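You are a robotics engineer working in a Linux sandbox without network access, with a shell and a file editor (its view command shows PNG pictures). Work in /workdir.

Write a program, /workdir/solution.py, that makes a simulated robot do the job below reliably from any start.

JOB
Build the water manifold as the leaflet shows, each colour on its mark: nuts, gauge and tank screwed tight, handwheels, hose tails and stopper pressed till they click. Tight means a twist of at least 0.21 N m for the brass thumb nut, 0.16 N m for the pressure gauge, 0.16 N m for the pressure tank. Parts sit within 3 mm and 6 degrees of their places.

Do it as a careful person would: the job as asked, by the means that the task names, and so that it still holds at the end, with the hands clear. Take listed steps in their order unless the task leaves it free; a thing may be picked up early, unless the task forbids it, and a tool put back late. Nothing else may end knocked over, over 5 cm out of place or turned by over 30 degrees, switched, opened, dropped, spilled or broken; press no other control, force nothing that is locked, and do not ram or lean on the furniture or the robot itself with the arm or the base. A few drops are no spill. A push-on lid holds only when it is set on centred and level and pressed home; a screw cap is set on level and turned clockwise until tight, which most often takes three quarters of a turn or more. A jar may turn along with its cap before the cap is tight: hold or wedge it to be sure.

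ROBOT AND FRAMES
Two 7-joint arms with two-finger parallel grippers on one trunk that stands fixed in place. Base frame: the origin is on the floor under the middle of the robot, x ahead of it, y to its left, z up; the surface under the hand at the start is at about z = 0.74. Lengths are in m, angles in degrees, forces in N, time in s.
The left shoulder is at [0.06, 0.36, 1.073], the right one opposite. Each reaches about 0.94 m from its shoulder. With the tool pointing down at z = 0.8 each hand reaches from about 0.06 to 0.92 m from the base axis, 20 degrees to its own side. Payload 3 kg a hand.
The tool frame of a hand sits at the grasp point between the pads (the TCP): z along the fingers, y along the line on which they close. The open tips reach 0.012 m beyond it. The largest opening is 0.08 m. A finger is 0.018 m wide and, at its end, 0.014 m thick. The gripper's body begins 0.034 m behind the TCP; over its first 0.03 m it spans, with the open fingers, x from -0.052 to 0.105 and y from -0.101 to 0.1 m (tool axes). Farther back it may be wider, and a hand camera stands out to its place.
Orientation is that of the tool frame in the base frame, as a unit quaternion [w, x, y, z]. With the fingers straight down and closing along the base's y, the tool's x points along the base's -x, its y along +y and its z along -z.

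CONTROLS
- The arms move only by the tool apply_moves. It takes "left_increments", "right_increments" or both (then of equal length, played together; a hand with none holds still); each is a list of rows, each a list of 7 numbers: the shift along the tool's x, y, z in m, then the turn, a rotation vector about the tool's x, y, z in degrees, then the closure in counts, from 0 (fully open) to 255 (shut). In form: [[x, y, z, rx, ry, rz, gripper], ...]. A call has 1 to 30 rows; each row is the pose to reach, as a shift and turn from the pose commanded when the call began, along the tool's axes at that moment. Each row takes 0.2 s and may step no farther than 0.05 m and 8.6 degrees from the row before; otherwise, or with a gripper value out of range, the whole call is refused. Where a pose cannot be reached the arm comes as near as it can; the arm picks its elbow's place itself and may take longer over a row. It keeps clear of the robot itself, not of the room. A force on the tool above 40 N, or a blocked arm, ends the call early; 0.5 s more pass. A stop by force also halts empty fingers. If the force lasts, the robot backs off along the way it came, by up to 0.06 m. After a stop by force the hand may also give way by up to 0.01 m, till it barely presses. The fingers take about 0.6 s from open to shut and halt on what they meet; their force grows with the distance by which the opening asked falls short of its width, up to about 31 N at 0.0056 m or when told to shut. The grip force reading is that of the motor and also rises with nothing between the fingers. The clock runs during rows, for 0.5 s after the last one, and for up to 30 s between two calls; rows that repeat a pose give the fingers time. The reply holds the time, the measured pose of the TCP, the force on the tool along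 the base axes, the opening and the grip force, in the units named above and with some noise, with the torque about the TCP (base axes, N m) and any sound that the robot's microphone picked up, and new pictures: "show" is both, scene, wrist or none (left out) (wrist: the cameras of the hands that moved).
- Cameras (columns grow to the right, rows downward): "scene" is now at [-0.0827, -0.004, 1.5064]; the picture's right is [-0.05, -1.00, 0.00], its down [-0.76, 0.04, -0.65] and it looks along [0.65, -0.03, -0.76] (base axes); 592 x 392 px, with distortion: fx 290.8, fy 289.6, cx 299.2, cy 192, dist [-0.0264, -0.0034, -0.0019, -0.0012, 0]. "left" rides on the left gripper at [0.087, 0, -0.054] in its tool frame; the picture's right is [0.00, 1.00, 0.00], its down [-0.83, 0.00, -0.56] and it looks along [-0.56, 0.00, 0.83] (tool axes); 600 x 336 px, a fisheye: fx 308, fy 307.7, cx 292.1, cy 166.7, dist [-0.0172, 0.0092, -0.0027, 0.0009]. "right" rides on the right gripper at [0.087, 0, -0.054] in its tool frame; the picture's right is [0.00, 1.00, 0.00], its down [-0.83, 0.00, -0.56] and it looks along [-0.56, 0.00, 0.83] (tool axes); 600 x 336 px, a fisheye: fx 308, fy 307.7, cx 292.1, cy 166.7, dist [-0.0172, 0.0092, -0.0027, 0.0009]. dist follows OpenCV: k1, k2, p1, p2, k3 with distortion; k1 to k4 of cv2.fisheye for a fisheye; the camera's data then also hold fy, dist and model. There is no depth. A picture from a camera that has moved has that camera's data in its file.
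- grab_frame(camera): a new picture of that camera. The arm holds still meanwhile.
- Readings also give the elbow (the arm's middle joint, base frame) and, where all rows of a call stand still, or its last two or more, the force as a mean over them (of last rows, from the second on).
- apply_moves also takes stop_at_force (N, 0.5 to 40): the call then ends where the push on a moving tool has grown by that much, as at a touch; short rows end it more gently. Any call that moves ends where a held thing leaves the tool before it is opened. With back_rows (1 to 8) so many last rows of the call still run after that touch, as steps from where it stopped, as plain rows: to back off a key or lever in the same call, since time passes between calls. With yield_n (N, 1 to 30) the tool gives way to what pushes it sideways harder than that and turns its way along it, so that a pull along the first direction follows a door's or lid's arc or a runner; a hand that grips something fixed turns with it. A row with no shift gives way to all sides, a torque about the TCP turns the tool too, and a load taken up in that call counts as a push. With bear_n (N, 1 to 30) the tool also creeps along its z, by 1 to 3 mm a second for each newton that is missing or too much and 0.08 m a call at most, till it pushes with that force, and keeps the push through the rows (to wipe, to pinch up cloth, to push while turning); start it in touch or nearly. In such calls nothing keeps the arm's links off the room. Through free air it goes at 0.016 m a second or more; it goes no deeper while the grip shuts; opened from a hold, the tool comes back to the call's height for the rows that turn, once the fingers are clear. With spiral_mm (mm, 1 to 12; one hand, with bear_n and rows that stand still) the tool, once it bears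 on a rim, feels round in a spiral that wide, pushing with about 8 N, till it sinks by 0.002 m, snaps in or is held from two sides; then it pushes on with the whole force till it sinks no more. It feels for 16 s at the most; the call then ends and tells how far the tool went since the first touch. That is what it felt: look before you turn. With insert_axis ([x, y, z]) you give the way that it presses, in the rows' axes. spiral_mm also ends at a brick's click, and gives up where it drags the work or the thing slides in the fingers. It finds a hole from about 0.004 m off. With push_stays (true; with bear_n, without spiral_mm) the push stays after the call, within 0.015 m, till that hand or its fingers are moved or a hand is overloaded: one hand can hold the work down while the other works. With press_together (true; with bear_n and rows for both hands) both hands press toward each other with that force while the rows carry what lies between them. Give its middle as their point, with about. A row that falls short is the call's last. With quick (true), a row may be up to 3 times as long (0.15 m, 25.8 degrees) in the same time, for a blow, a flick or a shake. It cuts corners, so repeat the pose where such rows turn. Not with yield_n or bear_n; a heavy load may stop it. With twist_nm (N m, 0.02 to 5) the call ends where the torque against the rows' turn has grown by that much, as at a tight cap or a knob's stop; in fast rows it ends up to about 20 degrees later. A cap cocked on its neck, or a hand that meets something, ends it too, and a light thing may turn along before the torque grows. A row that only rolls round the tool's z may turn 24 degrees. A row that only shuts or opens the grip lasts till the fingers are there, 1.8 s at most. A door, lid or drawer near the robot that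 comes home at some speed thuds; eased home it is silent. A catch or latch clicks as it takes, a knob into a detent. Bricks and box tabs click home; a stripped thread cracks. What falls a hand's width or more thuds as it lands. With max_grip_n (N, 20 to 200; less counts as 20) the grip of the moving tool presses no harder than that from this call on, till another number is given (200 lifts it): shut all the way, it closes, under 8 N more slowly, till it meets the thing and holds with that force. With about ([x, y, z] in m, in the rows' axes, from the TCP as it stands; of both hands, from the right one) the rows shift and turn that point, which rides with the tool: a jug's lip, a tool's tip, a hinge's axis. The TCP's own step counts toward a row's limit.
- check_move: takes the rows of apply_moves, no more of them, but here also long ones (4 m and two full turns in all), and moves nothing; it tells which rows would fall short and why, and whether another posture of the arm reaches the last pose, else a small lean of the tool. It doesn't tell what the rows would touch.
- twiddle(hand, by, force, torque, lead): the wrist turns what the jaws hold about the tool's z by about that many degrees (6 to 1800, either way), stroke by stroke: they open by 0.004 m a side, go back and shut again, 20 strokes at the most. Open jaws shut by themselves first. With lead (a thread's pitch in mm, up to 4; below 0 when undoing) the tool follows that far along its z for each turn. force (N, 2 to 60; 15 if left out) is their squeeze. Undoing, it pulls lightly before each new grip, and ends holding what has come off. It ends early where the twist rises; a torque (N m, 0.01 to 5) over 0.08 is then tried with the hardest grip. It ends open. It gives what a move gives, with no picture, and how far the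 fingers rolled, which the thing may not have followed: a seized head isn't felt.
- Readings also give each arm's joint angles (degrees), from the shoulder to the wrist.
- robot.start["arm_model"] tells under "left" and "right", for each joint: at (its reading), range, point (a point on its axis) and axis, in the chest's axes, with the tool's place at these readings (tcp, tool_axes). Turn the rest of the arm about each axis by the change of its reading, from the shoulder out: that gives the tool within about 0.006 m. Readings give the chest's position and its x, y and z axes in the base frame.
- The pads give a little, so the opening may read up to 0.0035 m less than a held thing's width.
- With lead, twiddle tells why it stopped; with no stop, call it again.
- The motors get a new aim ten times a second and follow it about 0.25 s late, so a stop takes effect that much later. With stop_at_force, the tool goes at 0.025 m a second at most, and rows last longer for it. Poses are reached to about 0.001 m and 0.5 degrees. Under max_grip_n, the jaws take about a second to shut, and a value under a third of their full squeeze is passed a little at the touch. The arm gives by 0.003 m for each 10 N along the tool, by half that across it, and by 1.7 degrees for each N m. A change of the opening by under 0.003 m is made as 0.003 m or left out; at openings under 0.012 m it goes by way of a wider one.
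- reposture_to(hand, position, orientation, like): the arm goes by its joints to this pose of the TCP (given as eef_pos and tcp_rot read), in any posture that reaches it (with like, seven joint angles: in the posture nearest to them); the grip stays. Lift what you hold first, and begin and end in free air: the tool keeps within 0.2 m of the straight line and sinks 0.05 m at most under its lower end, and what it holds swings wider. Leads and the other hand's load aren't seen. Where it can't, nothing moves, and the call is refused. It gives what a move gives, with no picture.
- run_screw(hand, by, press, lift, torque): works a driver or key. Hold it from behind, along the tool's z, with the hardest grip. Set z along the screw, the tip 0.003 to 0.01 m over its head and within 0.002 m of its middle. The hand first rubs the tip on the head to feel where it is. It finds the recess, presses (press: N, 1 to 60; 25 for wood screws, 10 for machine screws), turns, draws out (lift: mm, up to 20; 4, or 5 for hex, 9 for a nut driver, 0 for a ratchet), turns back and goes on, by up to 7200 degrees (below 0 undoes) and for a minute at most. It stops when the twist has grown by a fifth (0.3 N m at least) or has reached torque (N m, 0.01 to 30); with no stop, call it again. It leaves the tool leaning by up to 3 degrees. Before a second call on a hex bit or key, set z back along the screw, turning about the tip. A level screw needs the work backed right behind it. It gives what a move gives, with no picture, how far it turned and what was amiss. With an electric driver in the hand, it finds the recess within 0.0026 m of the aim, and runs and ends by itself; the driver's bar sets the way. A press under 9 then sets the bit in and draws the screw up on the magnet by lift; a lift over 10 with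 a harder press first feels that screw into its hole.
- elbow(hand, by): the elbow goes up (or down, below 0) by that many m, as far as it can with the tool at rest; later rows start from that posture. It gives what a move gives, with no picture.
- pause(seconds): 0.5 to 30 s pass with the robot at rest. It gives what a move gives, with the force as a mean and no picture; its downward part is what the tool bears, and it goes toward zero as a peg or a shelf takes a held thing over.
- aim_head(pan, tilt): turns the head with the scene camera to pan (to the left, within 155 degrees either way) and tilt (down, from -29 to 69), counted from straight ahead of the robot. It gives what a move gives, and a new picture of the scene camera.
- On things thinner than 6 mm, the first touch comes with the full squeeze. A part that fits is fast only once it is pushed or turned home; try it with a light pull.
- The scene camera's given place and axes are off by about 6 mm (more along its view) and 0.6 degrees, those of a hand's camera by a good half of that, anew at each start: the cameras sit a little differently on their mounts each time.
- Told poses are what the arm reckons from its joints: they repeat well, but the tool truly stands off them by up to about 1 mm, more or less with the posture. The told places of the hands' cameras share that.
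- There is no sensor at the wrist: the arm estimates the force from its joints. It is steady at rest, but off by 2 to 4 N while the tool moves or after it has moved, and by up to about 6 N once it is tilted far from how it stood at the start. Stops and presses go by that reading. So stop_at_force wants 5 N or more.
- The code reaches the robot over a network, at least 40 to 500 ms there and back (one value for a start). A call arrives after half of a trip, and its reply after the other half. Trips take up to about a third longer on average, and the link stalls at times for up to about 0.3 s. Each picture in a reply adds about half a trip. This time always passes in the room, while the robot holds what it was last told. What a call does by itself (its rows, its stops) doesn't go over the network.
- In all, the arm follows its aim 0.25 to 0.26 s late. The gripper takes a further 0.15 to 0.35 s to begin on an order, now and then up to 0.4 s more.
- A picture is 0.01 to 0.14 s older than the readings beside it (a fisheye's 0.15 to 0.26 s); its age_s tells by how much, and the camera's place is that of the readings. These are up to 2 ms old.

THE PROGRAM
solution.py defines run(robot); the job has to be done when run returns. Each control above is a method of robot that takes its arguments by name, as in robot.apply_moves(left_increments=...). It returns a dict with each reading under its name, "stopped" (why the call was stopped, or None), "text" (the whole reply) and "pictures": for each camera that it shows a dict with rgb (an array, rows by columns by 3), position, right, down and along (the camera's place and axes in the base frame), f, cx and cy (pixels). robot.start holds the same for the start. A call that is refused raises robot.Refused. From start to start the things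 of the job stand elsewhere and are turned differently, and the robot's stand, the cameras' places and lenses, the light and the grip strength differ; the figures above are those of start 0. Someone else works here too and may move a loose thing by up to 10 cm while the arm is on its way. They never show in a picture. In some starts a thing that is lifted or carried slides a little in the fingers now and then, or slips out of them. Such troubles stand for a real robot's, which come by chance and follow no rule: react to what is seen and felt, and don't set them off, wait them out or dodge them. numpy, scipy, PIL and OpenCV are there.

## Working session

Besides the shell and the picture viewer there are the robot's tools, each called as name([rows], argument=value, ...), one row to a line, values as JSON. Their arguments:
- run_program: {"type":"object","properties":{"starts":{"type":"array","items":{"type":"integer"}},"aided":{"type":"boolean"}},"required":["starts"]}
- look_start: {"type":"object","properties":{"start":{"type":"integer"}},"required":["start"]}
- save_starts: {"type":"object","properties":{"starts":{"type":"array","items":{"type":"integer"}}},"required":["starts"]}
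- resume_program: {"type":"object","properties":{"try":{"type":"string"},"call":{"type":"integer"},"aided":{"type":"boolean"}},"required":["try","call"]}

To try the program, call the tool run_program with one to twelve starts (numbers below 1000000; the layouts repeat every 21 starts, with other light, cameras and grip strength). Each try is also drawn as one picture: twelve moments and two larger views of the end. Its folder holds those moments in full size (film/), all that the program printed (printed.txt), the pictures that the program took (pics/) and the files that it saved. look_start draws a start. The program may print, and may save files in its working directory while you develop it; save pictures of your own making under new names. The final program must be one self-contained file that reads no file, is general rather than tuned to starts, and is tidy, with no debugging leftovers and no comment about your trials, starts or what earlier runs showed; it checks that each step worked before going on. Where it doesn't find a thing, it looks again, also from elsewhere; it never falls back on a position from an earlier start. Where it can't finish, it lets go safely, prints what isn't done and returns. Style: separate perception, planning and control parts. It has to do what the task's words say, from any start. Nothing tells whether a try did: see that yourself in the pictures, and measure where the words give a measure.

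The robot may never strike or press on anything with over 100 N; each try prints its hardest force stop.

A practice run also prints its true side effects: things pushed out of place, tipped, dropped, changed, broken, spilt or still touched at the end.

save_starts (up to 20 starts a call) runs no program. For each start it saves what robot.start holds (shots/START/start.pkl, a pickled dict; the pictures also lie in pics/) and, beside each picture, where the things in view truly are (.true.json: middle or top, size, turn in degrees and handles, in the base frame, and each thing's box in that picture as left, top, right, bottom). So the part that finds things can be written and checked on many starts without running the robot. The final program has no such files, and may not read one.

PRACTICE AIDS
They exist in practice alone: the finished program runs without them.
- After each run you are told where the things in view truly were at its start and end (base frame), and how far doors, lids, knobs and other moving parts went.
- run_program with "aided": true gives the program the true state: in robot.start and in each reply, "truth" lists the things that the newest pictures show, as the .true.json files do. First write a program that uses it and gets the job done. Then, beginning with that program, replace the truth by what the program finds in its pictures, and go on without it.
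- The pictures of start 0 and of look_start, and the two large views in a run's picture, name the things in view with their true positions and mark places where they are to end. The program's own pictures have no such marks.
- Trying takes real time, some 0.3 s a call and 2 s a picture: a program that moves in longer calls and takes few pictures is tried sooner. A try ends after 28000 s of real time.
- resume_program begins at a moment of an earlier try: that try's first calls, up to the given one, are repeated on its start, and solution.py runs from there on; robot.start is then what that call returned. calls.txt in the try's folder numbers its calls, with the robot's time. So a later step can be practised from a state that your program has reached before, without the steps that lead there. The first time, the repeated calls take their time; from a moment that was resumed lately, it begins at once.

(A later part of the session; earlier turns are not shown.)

run_program(starts=[126,127,128,129,130,131], aided=true)

```text
start 126: the program ran to its end; ended at 1426 s after 550 calls; force stops 0; side effects: none; picture: runs/030_start126/film.png
truly, at the start (base frame, m): manifold block middle [0.555, -0.01, 0.789], turned -90.0 degrees; valve cartridge middle [0.598, -0.28, 0.779], turned 15.0 degrees; valve cartridge middle [0.409, -0.304, 0.779], turned -122.0 degrees; valve cartridge middle [0.642, 0.422, 0.77], turned 54.0 degrees; valve cartridge middle [0.627, 0.323, 0.779], turned -98.0 degrees; keeper plate middle [0.425, -0.01, 0.759], turned -90.0 degrees; valve handwheel middle [0.369, -0.058, 0.754], turned -102.0 degrees; hose tail middle [0.669, -0.388, 0.759], turned 22.0 degrees; valve handwheel middle [0.448, -0.411, 0.756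], turned 99.0 degrees; hose tail middle [0.535, -0.399, 0.759], turned -41.0 degrees; valve handwheel middle [0.464, 0.31, 0.756], turned 65.0 degrees; hose tail middle [0.581, 0.342, 0.76], turned -170.0 degrees; valve handwheel middle [0.383, 0.368, 0.756], turned -165.0 degrees; blanking stopper middle [0.528, 0.436, 0.749], turned -6.0 degrees; brass thumb nut middle [0.715, 0.392, 0.75], turned 178.0 degrees; brass thumb nut middle [0.621, -0.377, 0.757], turned -169.0 degrees
truly, at the end (base frame, m): manifold block middle [0.554, -0.009, 0.789], turned -90.0 degrees; valve cartridge middle [0.527, 0.069, 0.805], turned 46.0 degrees; valve cartridge middle [0.526, 0.018, 0.805], turned -96.0 degrees; keeper plate middle [0.526, -0.008, 0.809], turned -90.0 degrees; valve handwheel middle [0.526, 0.018, 0.835], turned 131.0 degrees; hose tail middle [0.586, 0.017, 0.806], turned -169.0 degrees; valve handwheel middle [0.527, 0.069, 0.835], turned -136.0 degrees; hose tail middle [0.586, 0.069, 0.806], turned 175.0 degrees; valve handwheel middle [0.525, -0.034, 0.835], turned 48.0 degrees; hose tail middle [0.586, -0.035, 0.806], turned 179.0 degrees; valve handwheel middle [0.526, -0.086, 0.835], turned 159.0 degrees; blanking stopper middle [0.585, -0.087, 0.794], turned 99.0 degrees; brass thumb nut middle [0.525, -0.143, 0.82], turned 166.0 degrees; brass thumb nut middle [0.527, 0.125, 0.82], turned -134.0 degrees; pressure gauge middle [0.587, 0.125, 0.812], turned 147.0 degrees; pressure tank middle [0.585, -0.143, 0.843], turned -56.0 degrees
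The manifold is built.

start 127: the program ran to its end; ended at 1317 s after 577 calls; force stops 0; side effects: none; picture: runs/030_start127/film.png
truly, at the start (base frame, m): manifold block middle [0.578, 0.023, 0.789], turned -90.0 degrees; valve cartridge middle [0.363, -0.196, 0.77], turned -96.0 degrees; valve cartridge middle [0.567, -0.272, 0.779], turned -57.0 degrees; valve cartridge middle [0.502, 0.426, 0.779], turned 45.0 degrees; valve cartridge middle [0.578, 0.416, 0.779], turned 19.0 degrees; keeper plate middle [0.448, 0.022, 0.759], turned -90.0 degrees; valve handwheel middle [0.417, -0.164, 0.756], turned -165.0 degrees; hose tail middle [0.403, -0.261, 0.759], turned -32.0 degrees; valve handwheel middle [0.501, -0.352, 0.756], turned 128.0 degrees; hose tail middle [0.652, -0.306, 0.76], turned 77.0 degrees; valve handwheel middle [0.389, 0.147, 0.753], turned -132.0 degrees; hose tail middle [0.402, 0.318, 0.76], turned -95.0 degrees; valve handwheel middle [0.662, 0.434, 0.756], turned 106.0 degrees; blanking stopper middle [0.363, 0.035, 0.749], turned 134.0 degrees; brass thumb nut middle [0.43, 0.416, 0.757], turned -43.0 degrees; brass thumb nut middle [0.561, -0.382, 0.757], turned 104.0 degrees
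truly, at the end (base frame, m): manifold block middle [0.577, 0.01, 0.789], turned -89.0 degrees; valve cartridge middle [0.548, 0.087, 0.805], turned -93.0 degrees; valve cartridge middle [0.55, 0.036, 0.805], turned -23.0 degrees; valve cartridge middle [0.551, -0.017, 0.805], turned -27.0 degrees; keeper plate middle [0.549, 0.01, 0.809], turned -89.0 degrees; valve handwheel middle [0.548, 0.087, 0.835], turned -143.0 degrees; hose tail middle [0.609, 0.036, 0.806], turned -167.0 degrees; valve handwheel middle [0.55, 0.036, 0.835], turned 134.0 degrees; hose tail middle [0.608, 0.088, 0.806], turned 156.0 degrees; valve handwheel middle [0.551, -0.068, 0.835], turned -42.0 degrees; hose tail middle [0.61, -0.016, 0.806], turned 154.0 degrees; valve handwheel middle [0.551, -0.017, 0.835], turned 67.0 degrees; blanking stopper middle [0.611, -0.068, 0.794], turned 114.0 degrees; brass thumb nut middle [0.552, -0.125, 0.82], turned -69.0 degrees; brass thumb nut middle [0.547, 0.143, 0.82], turned 80.0 degrees; pressure gauge middle [0.607, 0.144, 0.812], turned 65.0 degrees
The manifold is built.

start 128: the program ran to its end; ended at 1286 s after 599 calls; force stops 0; side effects: none; picture: runs/030_start128/film.png
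truly, at the start (base frame, m): manifold block middle [0.552, -0.026, 0.789], turned 92.0 degrees; valve cartridge middle [0.584, -0.28, 0.779], turned -11.0 degrees; valve cartridge middle [0.395, -0.197, 0.779], turned -42.0 degrees; valve cartridge middle [0.55, 0.391, 0.779], turned -75.0 degrees; valve cartridge middle [0.434, 0.417, 0.779], turned 47.0 degrees; keeper plate middle [0.425, 0.005, 0.759], turned -92.0 degrees; valve handwheel middle [0.493, -0.291, 0.756], turned -94.0 degrees; hose tail middle [0.52, -0.407, 0.759], turned -168.0 degrees; valve handwheel middle [0.37, -0.376, 0.756], turned 139.0 degrees; hose tail middle [0.414, -0.267, 0.759], turned 74.0 degrees; valve handwheel middle [0.39, 0.315, 0.756], turned -31.0 degrees; hose tail middle [0.5, 0.278, 0.76], turned -124.0 degrees; valve handwheel middle [0.661, 0.422, 0.754], turned -18.0 degrees; blanking stopper middle [0.358, 0.136, 0.749], turned 157.0 degrees; brass thumb nut middle [0.703, 0.335, 0.757], turned -112.0 degrees; brass thumb nut middle [0.669, -0.396, 0.757], turned 30.0 degrees
truly, at the end (base frame, m): manifold block middle [0.554, -0.028, 0.789], turned 92.0 degrees; valve cartridge middle [0.583, -0.053, 0.805], turned -43.0 degrees; valve cartridge middle [0.582, -0.001, 0.805], turned -84.0 degrees; keeper plate middle [0.581, -0.027, 0.809], turned -88.0 degrees; valve handwheel middle [0.585, -0.105, 0.835], turned -49.0 degrees; hose tail middle [0.525, -0.107, 0.806], turned -148.0 degrees; valve handwheel middle [0.583, -0.053, 0.835], turned -173.0 degrees; hose tail middle [0.523, -0.055, 0.806], turned -175.0 degrees; valve handwheel middle [0.582, -0.001, 0.835], turned -32.0 degrees; hose tail middle [0.521, -0.003, 0.806], turned 140.0 degrees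; valve handwheel middle [0.579, 0.051, 0.835], turned -143.0 degrees; blanking stopper middle [0.519, 0.049, 0.794], turned -85.0 degrees; brass thumb nut middle [0.577, 0.107, 0.82], turned -157.0 degrees; brass thumb nut middle [0.587, -0.161, 0.82], turned 15.0 degrees; pressure gauge middle [0.527, -0.163, 0.812], turned 54.0 degrees; pressure tank middle [0.517, 0.105, 0.843], turned -142.0 degrees
The manifold is built.

start 129: the program ran to its end; ended at 1437 s after 603 calls; force stops 0; side effects: none; picture: runs/030_start129/film.png
truly, at the start (base frame, m): manifold block middle [0.455, 0.04, 0.789], turned -90.0 degrees; valve cartridge middle [0.448, -0.427, 0.756], turned -18.0 degrees; valve cartridge middle [0.48, -0.239, 0.779], turned 171.0 degrees; valve cartridge middle [0.323, 0.43, 0.779], turned 35.0 degrees; valve cartridge middle [0.495, 0.355, 0.779], turned -74.0 degrees; keeper plate middle [0.325, 0.04, 0.759], turned -90.0 degrees; valve handwheel middle [0.423, -0.205, 0.756], turned 28.0 degrees; hose tail middle [0.4, -0.399, 0.751], turned -168.0 degrees; valve handwheel middle [0.384, -0.306, 0.756], turned -52.0 degrees; hose tail middle [0.324, -0.153, 0.759], turned -144.0 degrees; valve handwheel middle [0.26, 0.273, 0.751], turned 84.0 degrees; hose tail middle [0.452, 0.454, 0.759], turned -108.0 degrees; valve handwheel middle [0.322, 0.246, 0.756], turned 83.0 degrees; blanking stopper middle [0.31, 0.319, 0.758], turned 135.0 degrees; brass thumb nut middle [0.598, 0.454, 0.757], turned 75.0 degrees; brass thumb nut middle [0.532, -0.349, 0.757], turned -57.0 degrees
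truly, at the end (base frame, m): manifold block middle [0.455, 0.038, 0.789], turned -90.0 degrees; valve cartridge middle [0.428, 0.064, 0.805], turned 59.0 degrees; valve cartridge middle [0.427, 0.116, 0.805], turned -174.0 degrees; valve cartridge middle [0.428, -0.04, 0.805], turned -136.0 degrees; valve cartridge middle [0.428, 0.012, 0.805], turned -131.0 degrees; keeper plate middle [0.428, 0.037, 0.809], turned -90.0 degrees; valve handwheel middle [0.428, 0.064, 0.835], turned 27.0 degrees; hose tail middle [0.487, 0.116, 0.806], turned 170.0 degrees; valve handwheel middle [0.427, 0.116, 0.835], turned -18.0 degrees; hose tail middle [0.487, 0.064, 0.806], turned -137.0 degrees; valve handwheel middle [0.428, -0.04, 0.835], turned -2.0 degrees; hose tail middle [0.488, 0.012, 0.806], turned 167.0 degrees; valve handwheel middle [0.428, 0.012, 0.835], turned 59.0 degrees; blanking stopper middle [0.488, -0.04, 0.794], turned 143.0 degrees; brass thumb nut middle [0.427, 0.172, 0.82], turned -43.0 degrees; brass thumb nut middle [0.428, -0.096, 0.82], turned -110.0 degrees
The manifold is built.

start 130: the program ran to its end; ended at 1422 s after 568 calls; force stops 0; side effects: none; picture: runs/030_start130/film.png
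truly, at the start (base frame, m): manifold block middle [0.605, -0.11, 0.789], turned -90.0 degrees; valve cartridge middle [0.793, -0.495, 0.755], turned 86.0 degrees; valve cartridge middle [0.747, -0.425, 0.779], turned 167.0 degrees; valve cartridge middle [0.522, 0.285, 0.779], turned 89.0 degrees; valve cartridge middle [0.633, 0.108, 0.779], turned -141.0 degrees; keeper plate middle [0.475, -0.11, 0.759], turned -90.0 degrees; valve handwheel middle [0.418, -0.411, 0.753], turned 44.0 degrees; hose tail middle [0.69, -0.43, 0.759], turned -168.0 degrees; valve handwheel middle [0.499, -0.45, 0.756], turned -145.0 degrees; hose tail middle [0.503, -0.306, 0.759], turned 179.0 degrees; valve handwheel middle [0.449, 0.284, 0.756], turned 72.0 degrees; hose tail middle [0.412, 0.027, 0.75], turned 88.0 degrees; valve handwheel middle [0.474, 0.089, 0.756], turned -6.0 degrees; blanking stopper middle [0.57, 0.292, 0.758], turned -176.0 degrees; brass thumb nut middle [0.625, 0.183, 0.757], turned -93.0 degrees; brass thumb nut middle [0.597, -0.491, 0.757], turned -130.0 degrees
truly, at the end (base frame, m): manifold block middle [0.607, -0.111, 0.789], turned -90.0 degrees; valve cartridge middle [0.579, -0.085, 0.805], turned 131.0 degrees; valve cartridge middle [0.58, -0.033, 0.805], turned -150.0 degrees; valve cartridge middle [0.58, -0.137, 0.805], turned -174.0 degrees; keeper plate middle [0.579, -0.11, 0.809], turned -90.0 degrees; valve handwheel middle [0.579, -0.085, 0.835], turned -54.0 degrees; hose tail middle [0.639, -0.085, 0.806], turned -137.0 degrees; valve handwheel middle [0.58, -0.033, 0.835], turned -55.0 degrees; hose tail middle [0.639, -0.033, 0.806], turned -174.0 degrees; valve handwheel middle [0.579, -0.188, 0.835], turned 13.0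 degrees; hose tail middle [0.639, -0.137, 0.806], turned 131.0 degrees; valve handwheel middle [0.58, -0.137, 0.835], turned -2.0 degrees; blanking stopper middle [0.639, -0.189, 0.794], turned 132.0 degrees; brass thumb nut middle [0.58, 0.023, 0.82], turned 168.0 degrees; brass thumb nut middle [0.578, -0.245, 0.82], turned -43.0 degrees; pressure gauge middle [0.64, 0.023, 0.812], turned -61.0 degrees
The manifold is built.

start 131: the program ran to its end; ended at 0 s after 3 calls; force stops 0; side effects: none; picture: runs/030_start131/film.png
truly, at the start (base frame, m): manifold block middle [0.515, 0.012, 0.789], turned -90.0 degrees; valve cartridge middle [0.315, -0.167, 0.77], turned -7.0 degrees; valve cartridge middle [0.635, -0.365, 0.779], turned -65.0 degrees; valve cartridge middle [0.649, 0.417, 0.779], turned 75.0 degrees; valve cartridge middle [0.377, 0.214, 0.779], turned -101.0 degrees; keeper plate middle [0.385, 0.012, 0.759], turned -90.0 degrees; valve handwheel middle [0.461, -0.415, 0.753], turned 71.0 degrees; hose tail middle [0.348, -0.331, 0.759], turned -5.0 degrees; valve handwheel middle [0.311, -0.262, 0.748], turned 87.0 degrees; hose tail middle [0.314, -0.385, 0.751], turned 129.0 degrees; valve handwheel middle [0.396, 0.404, 0.756], turned 123.0 degrees; hose tail middle [0.32, 0.085, 0.751], turned 116.0 degrees; valve handwheel middle [0.543, 0.422, 0.756], turned -1.0 degrees; blanking stopper middle [0.538, 0.294, 0.758], turned -137.0 degrees; brass thumb nut middle [0.553, 0.362, 0.757], turned 111.0 degrees; brass thumb nut middle [0.418, -0.347, 0.757], turned -3.0 degrees
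truly, at the end (base frame, m): manifold block middle [0.515, 0.012, 0.789], turned -90.0 degrees; valve cartridge middle [0.315, -0.167, 0.77], turned -7.0 degrees; valve cartridge middle [0.635, -0.365, 0.779], turned -65.0 degrees; valve cartridge middle [0.649, 0.417, 0.779], turned 75.0 degrees; valve cartridge middle [0.377, 0.214, 0.779], turned -101.0 degrees; keeper plate middle [0.385, 0.012, 0.759], turned -90.0 degrees; valve handwheel middle [0.461, -0.415, 0.753], turned 71.0 degrees; hose tail middle [0.348, -0.331, 0.759], turned -5.0 degrees; valve handwheel middle [0.311, -0.262, 0.748], turned 87.0 degrees; hose tail middle [0.314, -0.385, 0.751], turned 129.0 degrees; valve handwheel middle [0.396, 0.404, 0.756], turned 123.0 degrees; hose tail middle [0.32, 0.085, 0.751], turned 116.0 degrees; valve handwheel middle [0.543, 0.422, 0.756], turned -1.0 degrees; blanking stopper middle [0.538, 0.294, 0.758], turned -137.0 degrees; brass thumb nut middle [0.553, 0.362, 0.757], turned 111.0 degrees; brass thumb nut middle [0.418, -0.347, 0.757], turned -3.0 degrees
Stopped: -1 is not a number from 0 to 255.
The left hand could not get clear: -1 is not a number from 0 to 255.
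The right hand could not get clear: -1 is not a number from 0 to 255.
Not done: blue cartridge at -78 mm along the block; blue cartridge at -26 mm along the block; red cartridge at +26 mm along the block; red cartridge at +78 mm along the block; keeper plate at +0 mm along the block; thumb nut at -134 mm along the block; thumb nut at +134 mm along the block; blue hose tail at -78 mm along the block; blue hose tail at -26 mm along the block; red hose tail at +26 mm along the block; blanking stopper at +78 mm along the block; blue handwheel at -78 mm along the block; blue handwheel at -26 mm along the block; red handwheel at +26 mm along the block; red handwheel at +78 mm along the block; pressure gauge at -134 mm along the block; pressure tank at +134 mm along the block.
```

```bash
cd /workdir; ls runs | tail -20; wc -l dev/src/*
```

```text
026_start100
026_start89
026_start91
026_start93
026_start95
026_start99
027_start111
027_start112
027_start113
027_start114
027_start117
027_start121
028_start117
029_start117
030_start126
030_start127
030_start128
030_start129
030_start130
030_start131
    18 dev/src/00_head.py
   170 dev/src/10_geometry.py
   259 dev/src/20_shapes.py
   413 dev/src/30_views.py
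   390 dev/src/40_scene.py
   613 dev/src/50_planning.py
   664 dev/src/60_control.py
  2527 total
```

```bash
cd /workdir; sed -n 1,330p dev/src/60_control.py
```

```text
# ======================================================================================
# Control: the hands
# ======================================================================================

class Setback(Exception):
    """An action failed in a way that can be made good. `spot` is where things may have moved."""

    def __init__(self, hand, reason, spot=None):
        super().__init__(reason)
        self.hand, self.spot = hand, spot


class Dropped(Setback):
    """The held part has left the hand."""


class OutOfReach(Setback):
    """The arm has no way to a pose, and has stayed in free air."""


class Refusal(Setback):
    """The robot has refused a call, and nothing has moved."""


class Unfinished(Exception):
    """The job cannot be taken any further."""


class Link:
    """The robot, its newest readings and the number of clicks that it has heard."""

    def __init__(self, robot):
        self.robot, self.reading, self.clicks = robot, robot.start, 0

    @property
    def fell_short(self):
        return "out of reach" in self.reading["text"]

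    def call(self, control, **arguments):
        self.reading = getattr(self.robot, control)(**arguments)
        sounds = [line for line in self.reading["text"].splitlines() if line.startswith("heard")]
        self.clicks += any("snap" in sound or "click" in sound for sound in sounds)
        log_call(control, arguments, self.reading)  #DBG
        return self.reading["stopped"] or ""


class Hand:
    """One arm with its gripper and camera. Its poses are true ones: the calibration is allowed for."""

    MOST_ROWS = 30

    def __init__(self, side, link):
        start = link.reading
        self.side, self.link, self.load, self.unreached = side, link, None, None
        self.outward = 1 if side == "left" else -1
        self.chain = Chain(start["arm_model"][side], Pose(start["chest position"], np.transpose(start["chest axes"])))
        self.calibration = Calibration(self.chain)
        self.opening = self.gap
        self.camera = self.told_tool.inverse() @ self.view().told

    def read(self, name):
        return self.link.reading[f"{self.side}_{name}"]

    @property
    def joints(self):
        return np.radians(self.read("joint angles"))

    @property
    def gap(self):
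        return self.read("finger_gap")

    @property
    def told_tool(self):
        return Pose(self.read("eef_pos"), Rotation.from_quat(np.roll(self.read("tcp_rot"), -1)).as_matrix())

    @property
    def tool(self):
        return self.calibration.deflection(self.joints) @ self.told_tool @ self.calibration.fingers

    @property
    def held(self):
        return Body(self.load.kind, self.tool @ self.load.pose)

    def view(self):
        picture = self.link.reading["pictures"][self.side]
        return View(picture, self.side, self.joints, self.told_tool, self.gap).calibrate(self.calibration)

    def rows(self, origin, poses):
        rows, previous, closure = [], np.zeros(3), int(round(255 * (1 - self.opening / WIDEST_OPENING)))
        for pose in poses:
            rotation = np.degrees(Rotation.from_matrix(origin.R.T @ pose.R).as_rotvec())
            previous = min(rotation, rotation - 360 * unit(rotation), key=lambda vector: norm(vector - previous))
            rows.append([*origin.local(pose.p).tolist(), *previous.tolist(), closure])
        return {f"{self.side}_increments": rows}

    def can_follow(self, poses):
        rows = self.rows(self.tool, poses[::-(len(poses) // self.MOST_ROWS + 1)][::-1])
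        reply = self.link.robot.check_move(**rows)
        log_check(rows, reply)  #DBG
        return not any("fall short" in key for key in reply)

    def command(self, control, **arguments):
        """Uses a control of the robot; returns why it stopped early, if it did."""
        self.unreached = None
        try:
            stopped = self.link.call(control, **arguments)
        except self.link.robot.Refused as refusal:
            raise Refusal(self, f"the robot refused a move: {refusal}") from refusal
        if self.load and ("left the tool" in stopped or self.gap < 4 * MM):
            lost, self.load = self.held, None
            raise Dropped(self, f"the {lost.kind.name} slipped out of the hand", lost.centre)
        return stopped

    def follow(self, poses, show="none", **options):
        """Plays the poses as rows; returns why the robot stopped early, if it did."""
        origin, stopped = self.unreached or self.tool, ""
        while poses and not stopped:
            batch, poses = poses[:self.MOST_ROWS], poses[self.MOST_ROWS:]
            stopped = self.command("apply_moves", **self.rows(origin, batch), show="none" if poses else show, **options)
            origin = self.tool if self.link.fell_short else batch[-1]
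        return stopped

    def go(self, poses, **options):
        if self.follow(poses, **options) or not self.tool.is_near(poses[-1], 8 * MM, 3):
            raise Setback(self, "the arm did not get to its pose", self.tool.p)

    def swing_to(self, pose, joints):
        """Goes to the pose by the arm's joints, in the posture nearest to these angles."""
        orientation = np.roll(Rotation.from_matrix(pose.R).as_quat(), 1).tolist()
        try:
            self.command("reposture_to", hand=self.side, position=pose.p.tolist(), orientation=orientation,
                         like=np.degrees(joints).tolist())
        except Refusal:
            say("REFUSED", sys.exception())  #DBG
            return False
        return True

    def look(self, poses=()):
        """Goes along the poses and takes a picture at rest."""
        poses = list(poses) or [self.tool]
        self.go(poses + poses[-1:] * 2, show="wrist")
        return self.view()

    def settle(self, goal):
        for tolerance in (MM, 0.7 * MM):
            if not self.tool.is_near(goal, tolerance, 0.7):
                self.go(line(self.tool, goal) + [goal])

    def feel(self, goal, force, step):
        """Moves towards the goal until something pushes back with this force; tells whether it did."""
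        stopped = self.follow(line(self.unreached or self.tool, goal, step), stop_at_force=force)
        if not stopped and not self.link.fell_short and norm(self.tool.p - goal.p) > 1.5 * MM:
            self.unreached = goal   # rows count from the pose that the arm was last told
        return bool(stopped)

    def feel_for_hole(self):
        """Presses the load down and feels round with it; returns how far sideways that has taken the hand."""
        start = self.tool
        self.follow([start] * 2, bear_n=12, spiral_mm=4, insert_axis=(-UP @ start.R).tolist())
        self.relax()
        return norm((self.tool.p - start.p)[:2])

    def relax(self):
        """Ends whatever push the arm keeps up: a stop by force makes it hold the pose that it has."""
        self.feel(self.tool.shifted(2 * MM * UP), 0.5, 0.5 * MM)

    def set_opening(self, opening, **options):
        self.opening = opening
        self.follow([self.tool] * 2, **options)

    def take(self, aim):
        """Shuts on a part at the aim, which the pads centre between them."""
        self.set_opening(0, max_grip_n=200)
        if not -5 * MM < self.gap - aim.load.width < 3 * MM:
            self.set_opening(aim.opening)
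            raise Setback(self, f"the fingers missed the {aim.load.kind.name}", aim.tool.p)
        self.load = replace(aim.load, pose=aim.load.pose.shifted(self.tool.local(aim.tool.p) * [1, 0, 1]))

    def let_go(self, opening, distance):
        self.load, self.opening = None, opening
        self.go([self.tool] * 2 + line(self.tool, self.tool.backed(distance), 20 * MM))

    def roll(self, degrees, opening, **options):
        """Sets the fingers, then rolls the tool about its z; returns how far it rolled."""
        start, before, self.opening = self.tool, self.joints, opening
        angles = np.linspace(0, degrees, int(np.ceil(abs(degrees) / ROW_ROLL)) + 1)
        stopped = self.follow([start] + [start.turned(turn(start.z, angle)) for angle in angles], **options)
        return self.chain.roll_range(before)[1] - self.chain.roll_range(self.joints)[1] if stopped else degrees

    def tighten(self, torque, pitch):
        """Turns what lies between the fingers clockwise; tells whether its twist rose to the torque."""
        stopped = self.command("twiddle", hand=self.side, by=180, force=25, torque=torque, lead=pitch / MM)
        self.opening = self.gap
        return "rose to the torque" in stopped


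# ======================================================================================
# Control: the job
# ======================================================================================

SEAT_TOLERANCE = 2.8 * MM
TWIST_GUARD = 0.35         # N m at which a long stroke ends early


class Assembler:
    """Takes each part through the actions that its state calls for, and makes setbacks good."""

    MOST_ACTIONS, MOST_SURVEYS = 24, 4

    def __init__(self, robot):
        self.link = Link(robot)
        self.hands = [Hand(side, self.link) for side in SIDES]
        self.scene = self.planner = self.aim = None
        self.done, self.turned, self.retaken, self.unconfirmed = [], {}, [], []
        self.clicks_before = self.surveys = 0

    def build(self):
        self.survey()
        for slot in SLOTS:
            checkpoint(self, slot)  #DBG
            self.install(slot)

    def install(self, slot):
        self.planner.start_afresh()
        for _ in range(self.MOST_ACTIONS):
            try:
                if slot not in self.scene.filled or any(hand.load for hand in self.hands):
                    self.advance(slot)
                elif self.finish(slot):
                    self.done.append(slot)
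                    return
            except Setback as setback:
                self.recover(setback)
        raise Unfinished(f"the {slot} did not go home")

    def advance(self, slot):
        hand = next((hand for hand in self.hands if hand.load), None)
        if hand is None:
            return self.fetch(slot.kind)
        wanted = hand.load.kind is slot.kind and slot not in self.scene.filled and not hand.load.doubtful
        if wanted and (aim := self.planner.seating(hand, hand.load)):
            self.seat(aim, slot)
        elif wanted and (aims := self.planner.hand_over(hand, hand.load)):
            self.hand_over(*aims)
        else:
            self.set_down(hand)

    def recover(self, setback):
        count_setback(setback)  #DBG
        hand = setback.hand
        if self.aim and not isinstance(setback, Dropped):
            self.planner.refuse(self.aim)
        self.aim = None
        if isinstance(setback, OutOfReach):
            return
        try:
            hand.follow(line(hand.tool, hand.tool.shifted(0.05 * UP) if hand.load else hand.tool.backed(0.05), 15 * MM))
            if setback.spot is not None:
                self.search(setback.spot)
        except Setback as further:
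            say("SETBACK in recovery", further)  #DBG
            if isinstance(further, Dropped):
                self.recover(further)

    # ---- Moving about

    def travel(self, hand, goal, aim=None, alone=True):
        """The rows to a goal from which the hand can go on to its aim; the other hand makes room if it is idle."""
        if alone:
            self.park(self.hands[1 - self.hands.index(hand)])
        obstacles, then = self.scene and Obstacles(self.scene), [aim.tool] if aim else []
        poses = route(hand, goal, obstacles)
        if poses and not keeps_posture(hand, [*poses, *then], obstacles):
            self.reposture(hand, goal, aim.swivel if aim else 0, obstacles)
            poses = route(hand, goal, obstacles)
            if poses and obstacles and forearm_room(hand, [*poses, *then], obstacles) < LEAST_ROOM:
                poses = None
        if poses is None or not hand.can_follow([*poses, *then]):
            raise OutOfReach(hand, "the arm cannot get there")
        return poses

    @staticmethod
    def reposture(hand, goal, swivel, obstacles):
        """Brings the arm into its elbow-up posture: over the goal if it can, else where it is."""
        rise = line(hand.tool, aloft(hand, hand.tool))
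        if not hand.tool.is_near(rise[-1], 5 * MM, 5):
            if not hand.can_follow(rise):
                return
            hand.go(rise)
        poses = [aloft(hand, goal), hand.tool]
        for pose, joints, solved in zip(poses, *hand.chain.solve(poses, swivel)):
            if solved and (not obstacles or swings_clear(hand, joints, obstacles)) and hand.swing_to(pose, joints):
                return

    def park(self, hand):
        goal = parking_pose(hand)
        if not hand.tool.is_near(goal, 0.02, 10):
            hand.go(self.travel(hand, goal, alone=False))

    def hover(self, aim, goal):
        """Takes the hand to a pose short of its aim and returns its view from there."""
        self.aim = aim
        say("aim", describe(aim))  #DBG
        view = aim.hand.look(self.travel(aim.hand, goal, aim))
        keep(self, view, aim)  #DBG
        return view

    # ---- Looking

    def views_from(self, hand, poses):
        views = []
        for pose in poses:
            try:
                views.append(hand.look(self.travel(hand, pose)))
            except Dropped:
                raise
            except Setback:
                say("SETBACK in looking", sys.exception())  #DBG
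                continue
        return views

    def survey(self):
        """Looks over the whole bench and finds everything anew; the first time it also calibrates the cameras."""
        while self.surveys < self.MOST_SURVEYS:
            attempt, self.surveys = self.surveys, self.surveys + 1
            views = [view for hand in self.hands for view in self.views_from(hand, [overview_pose(hand, attempt)])]
            block = find_block(views)
            if block is None:
```

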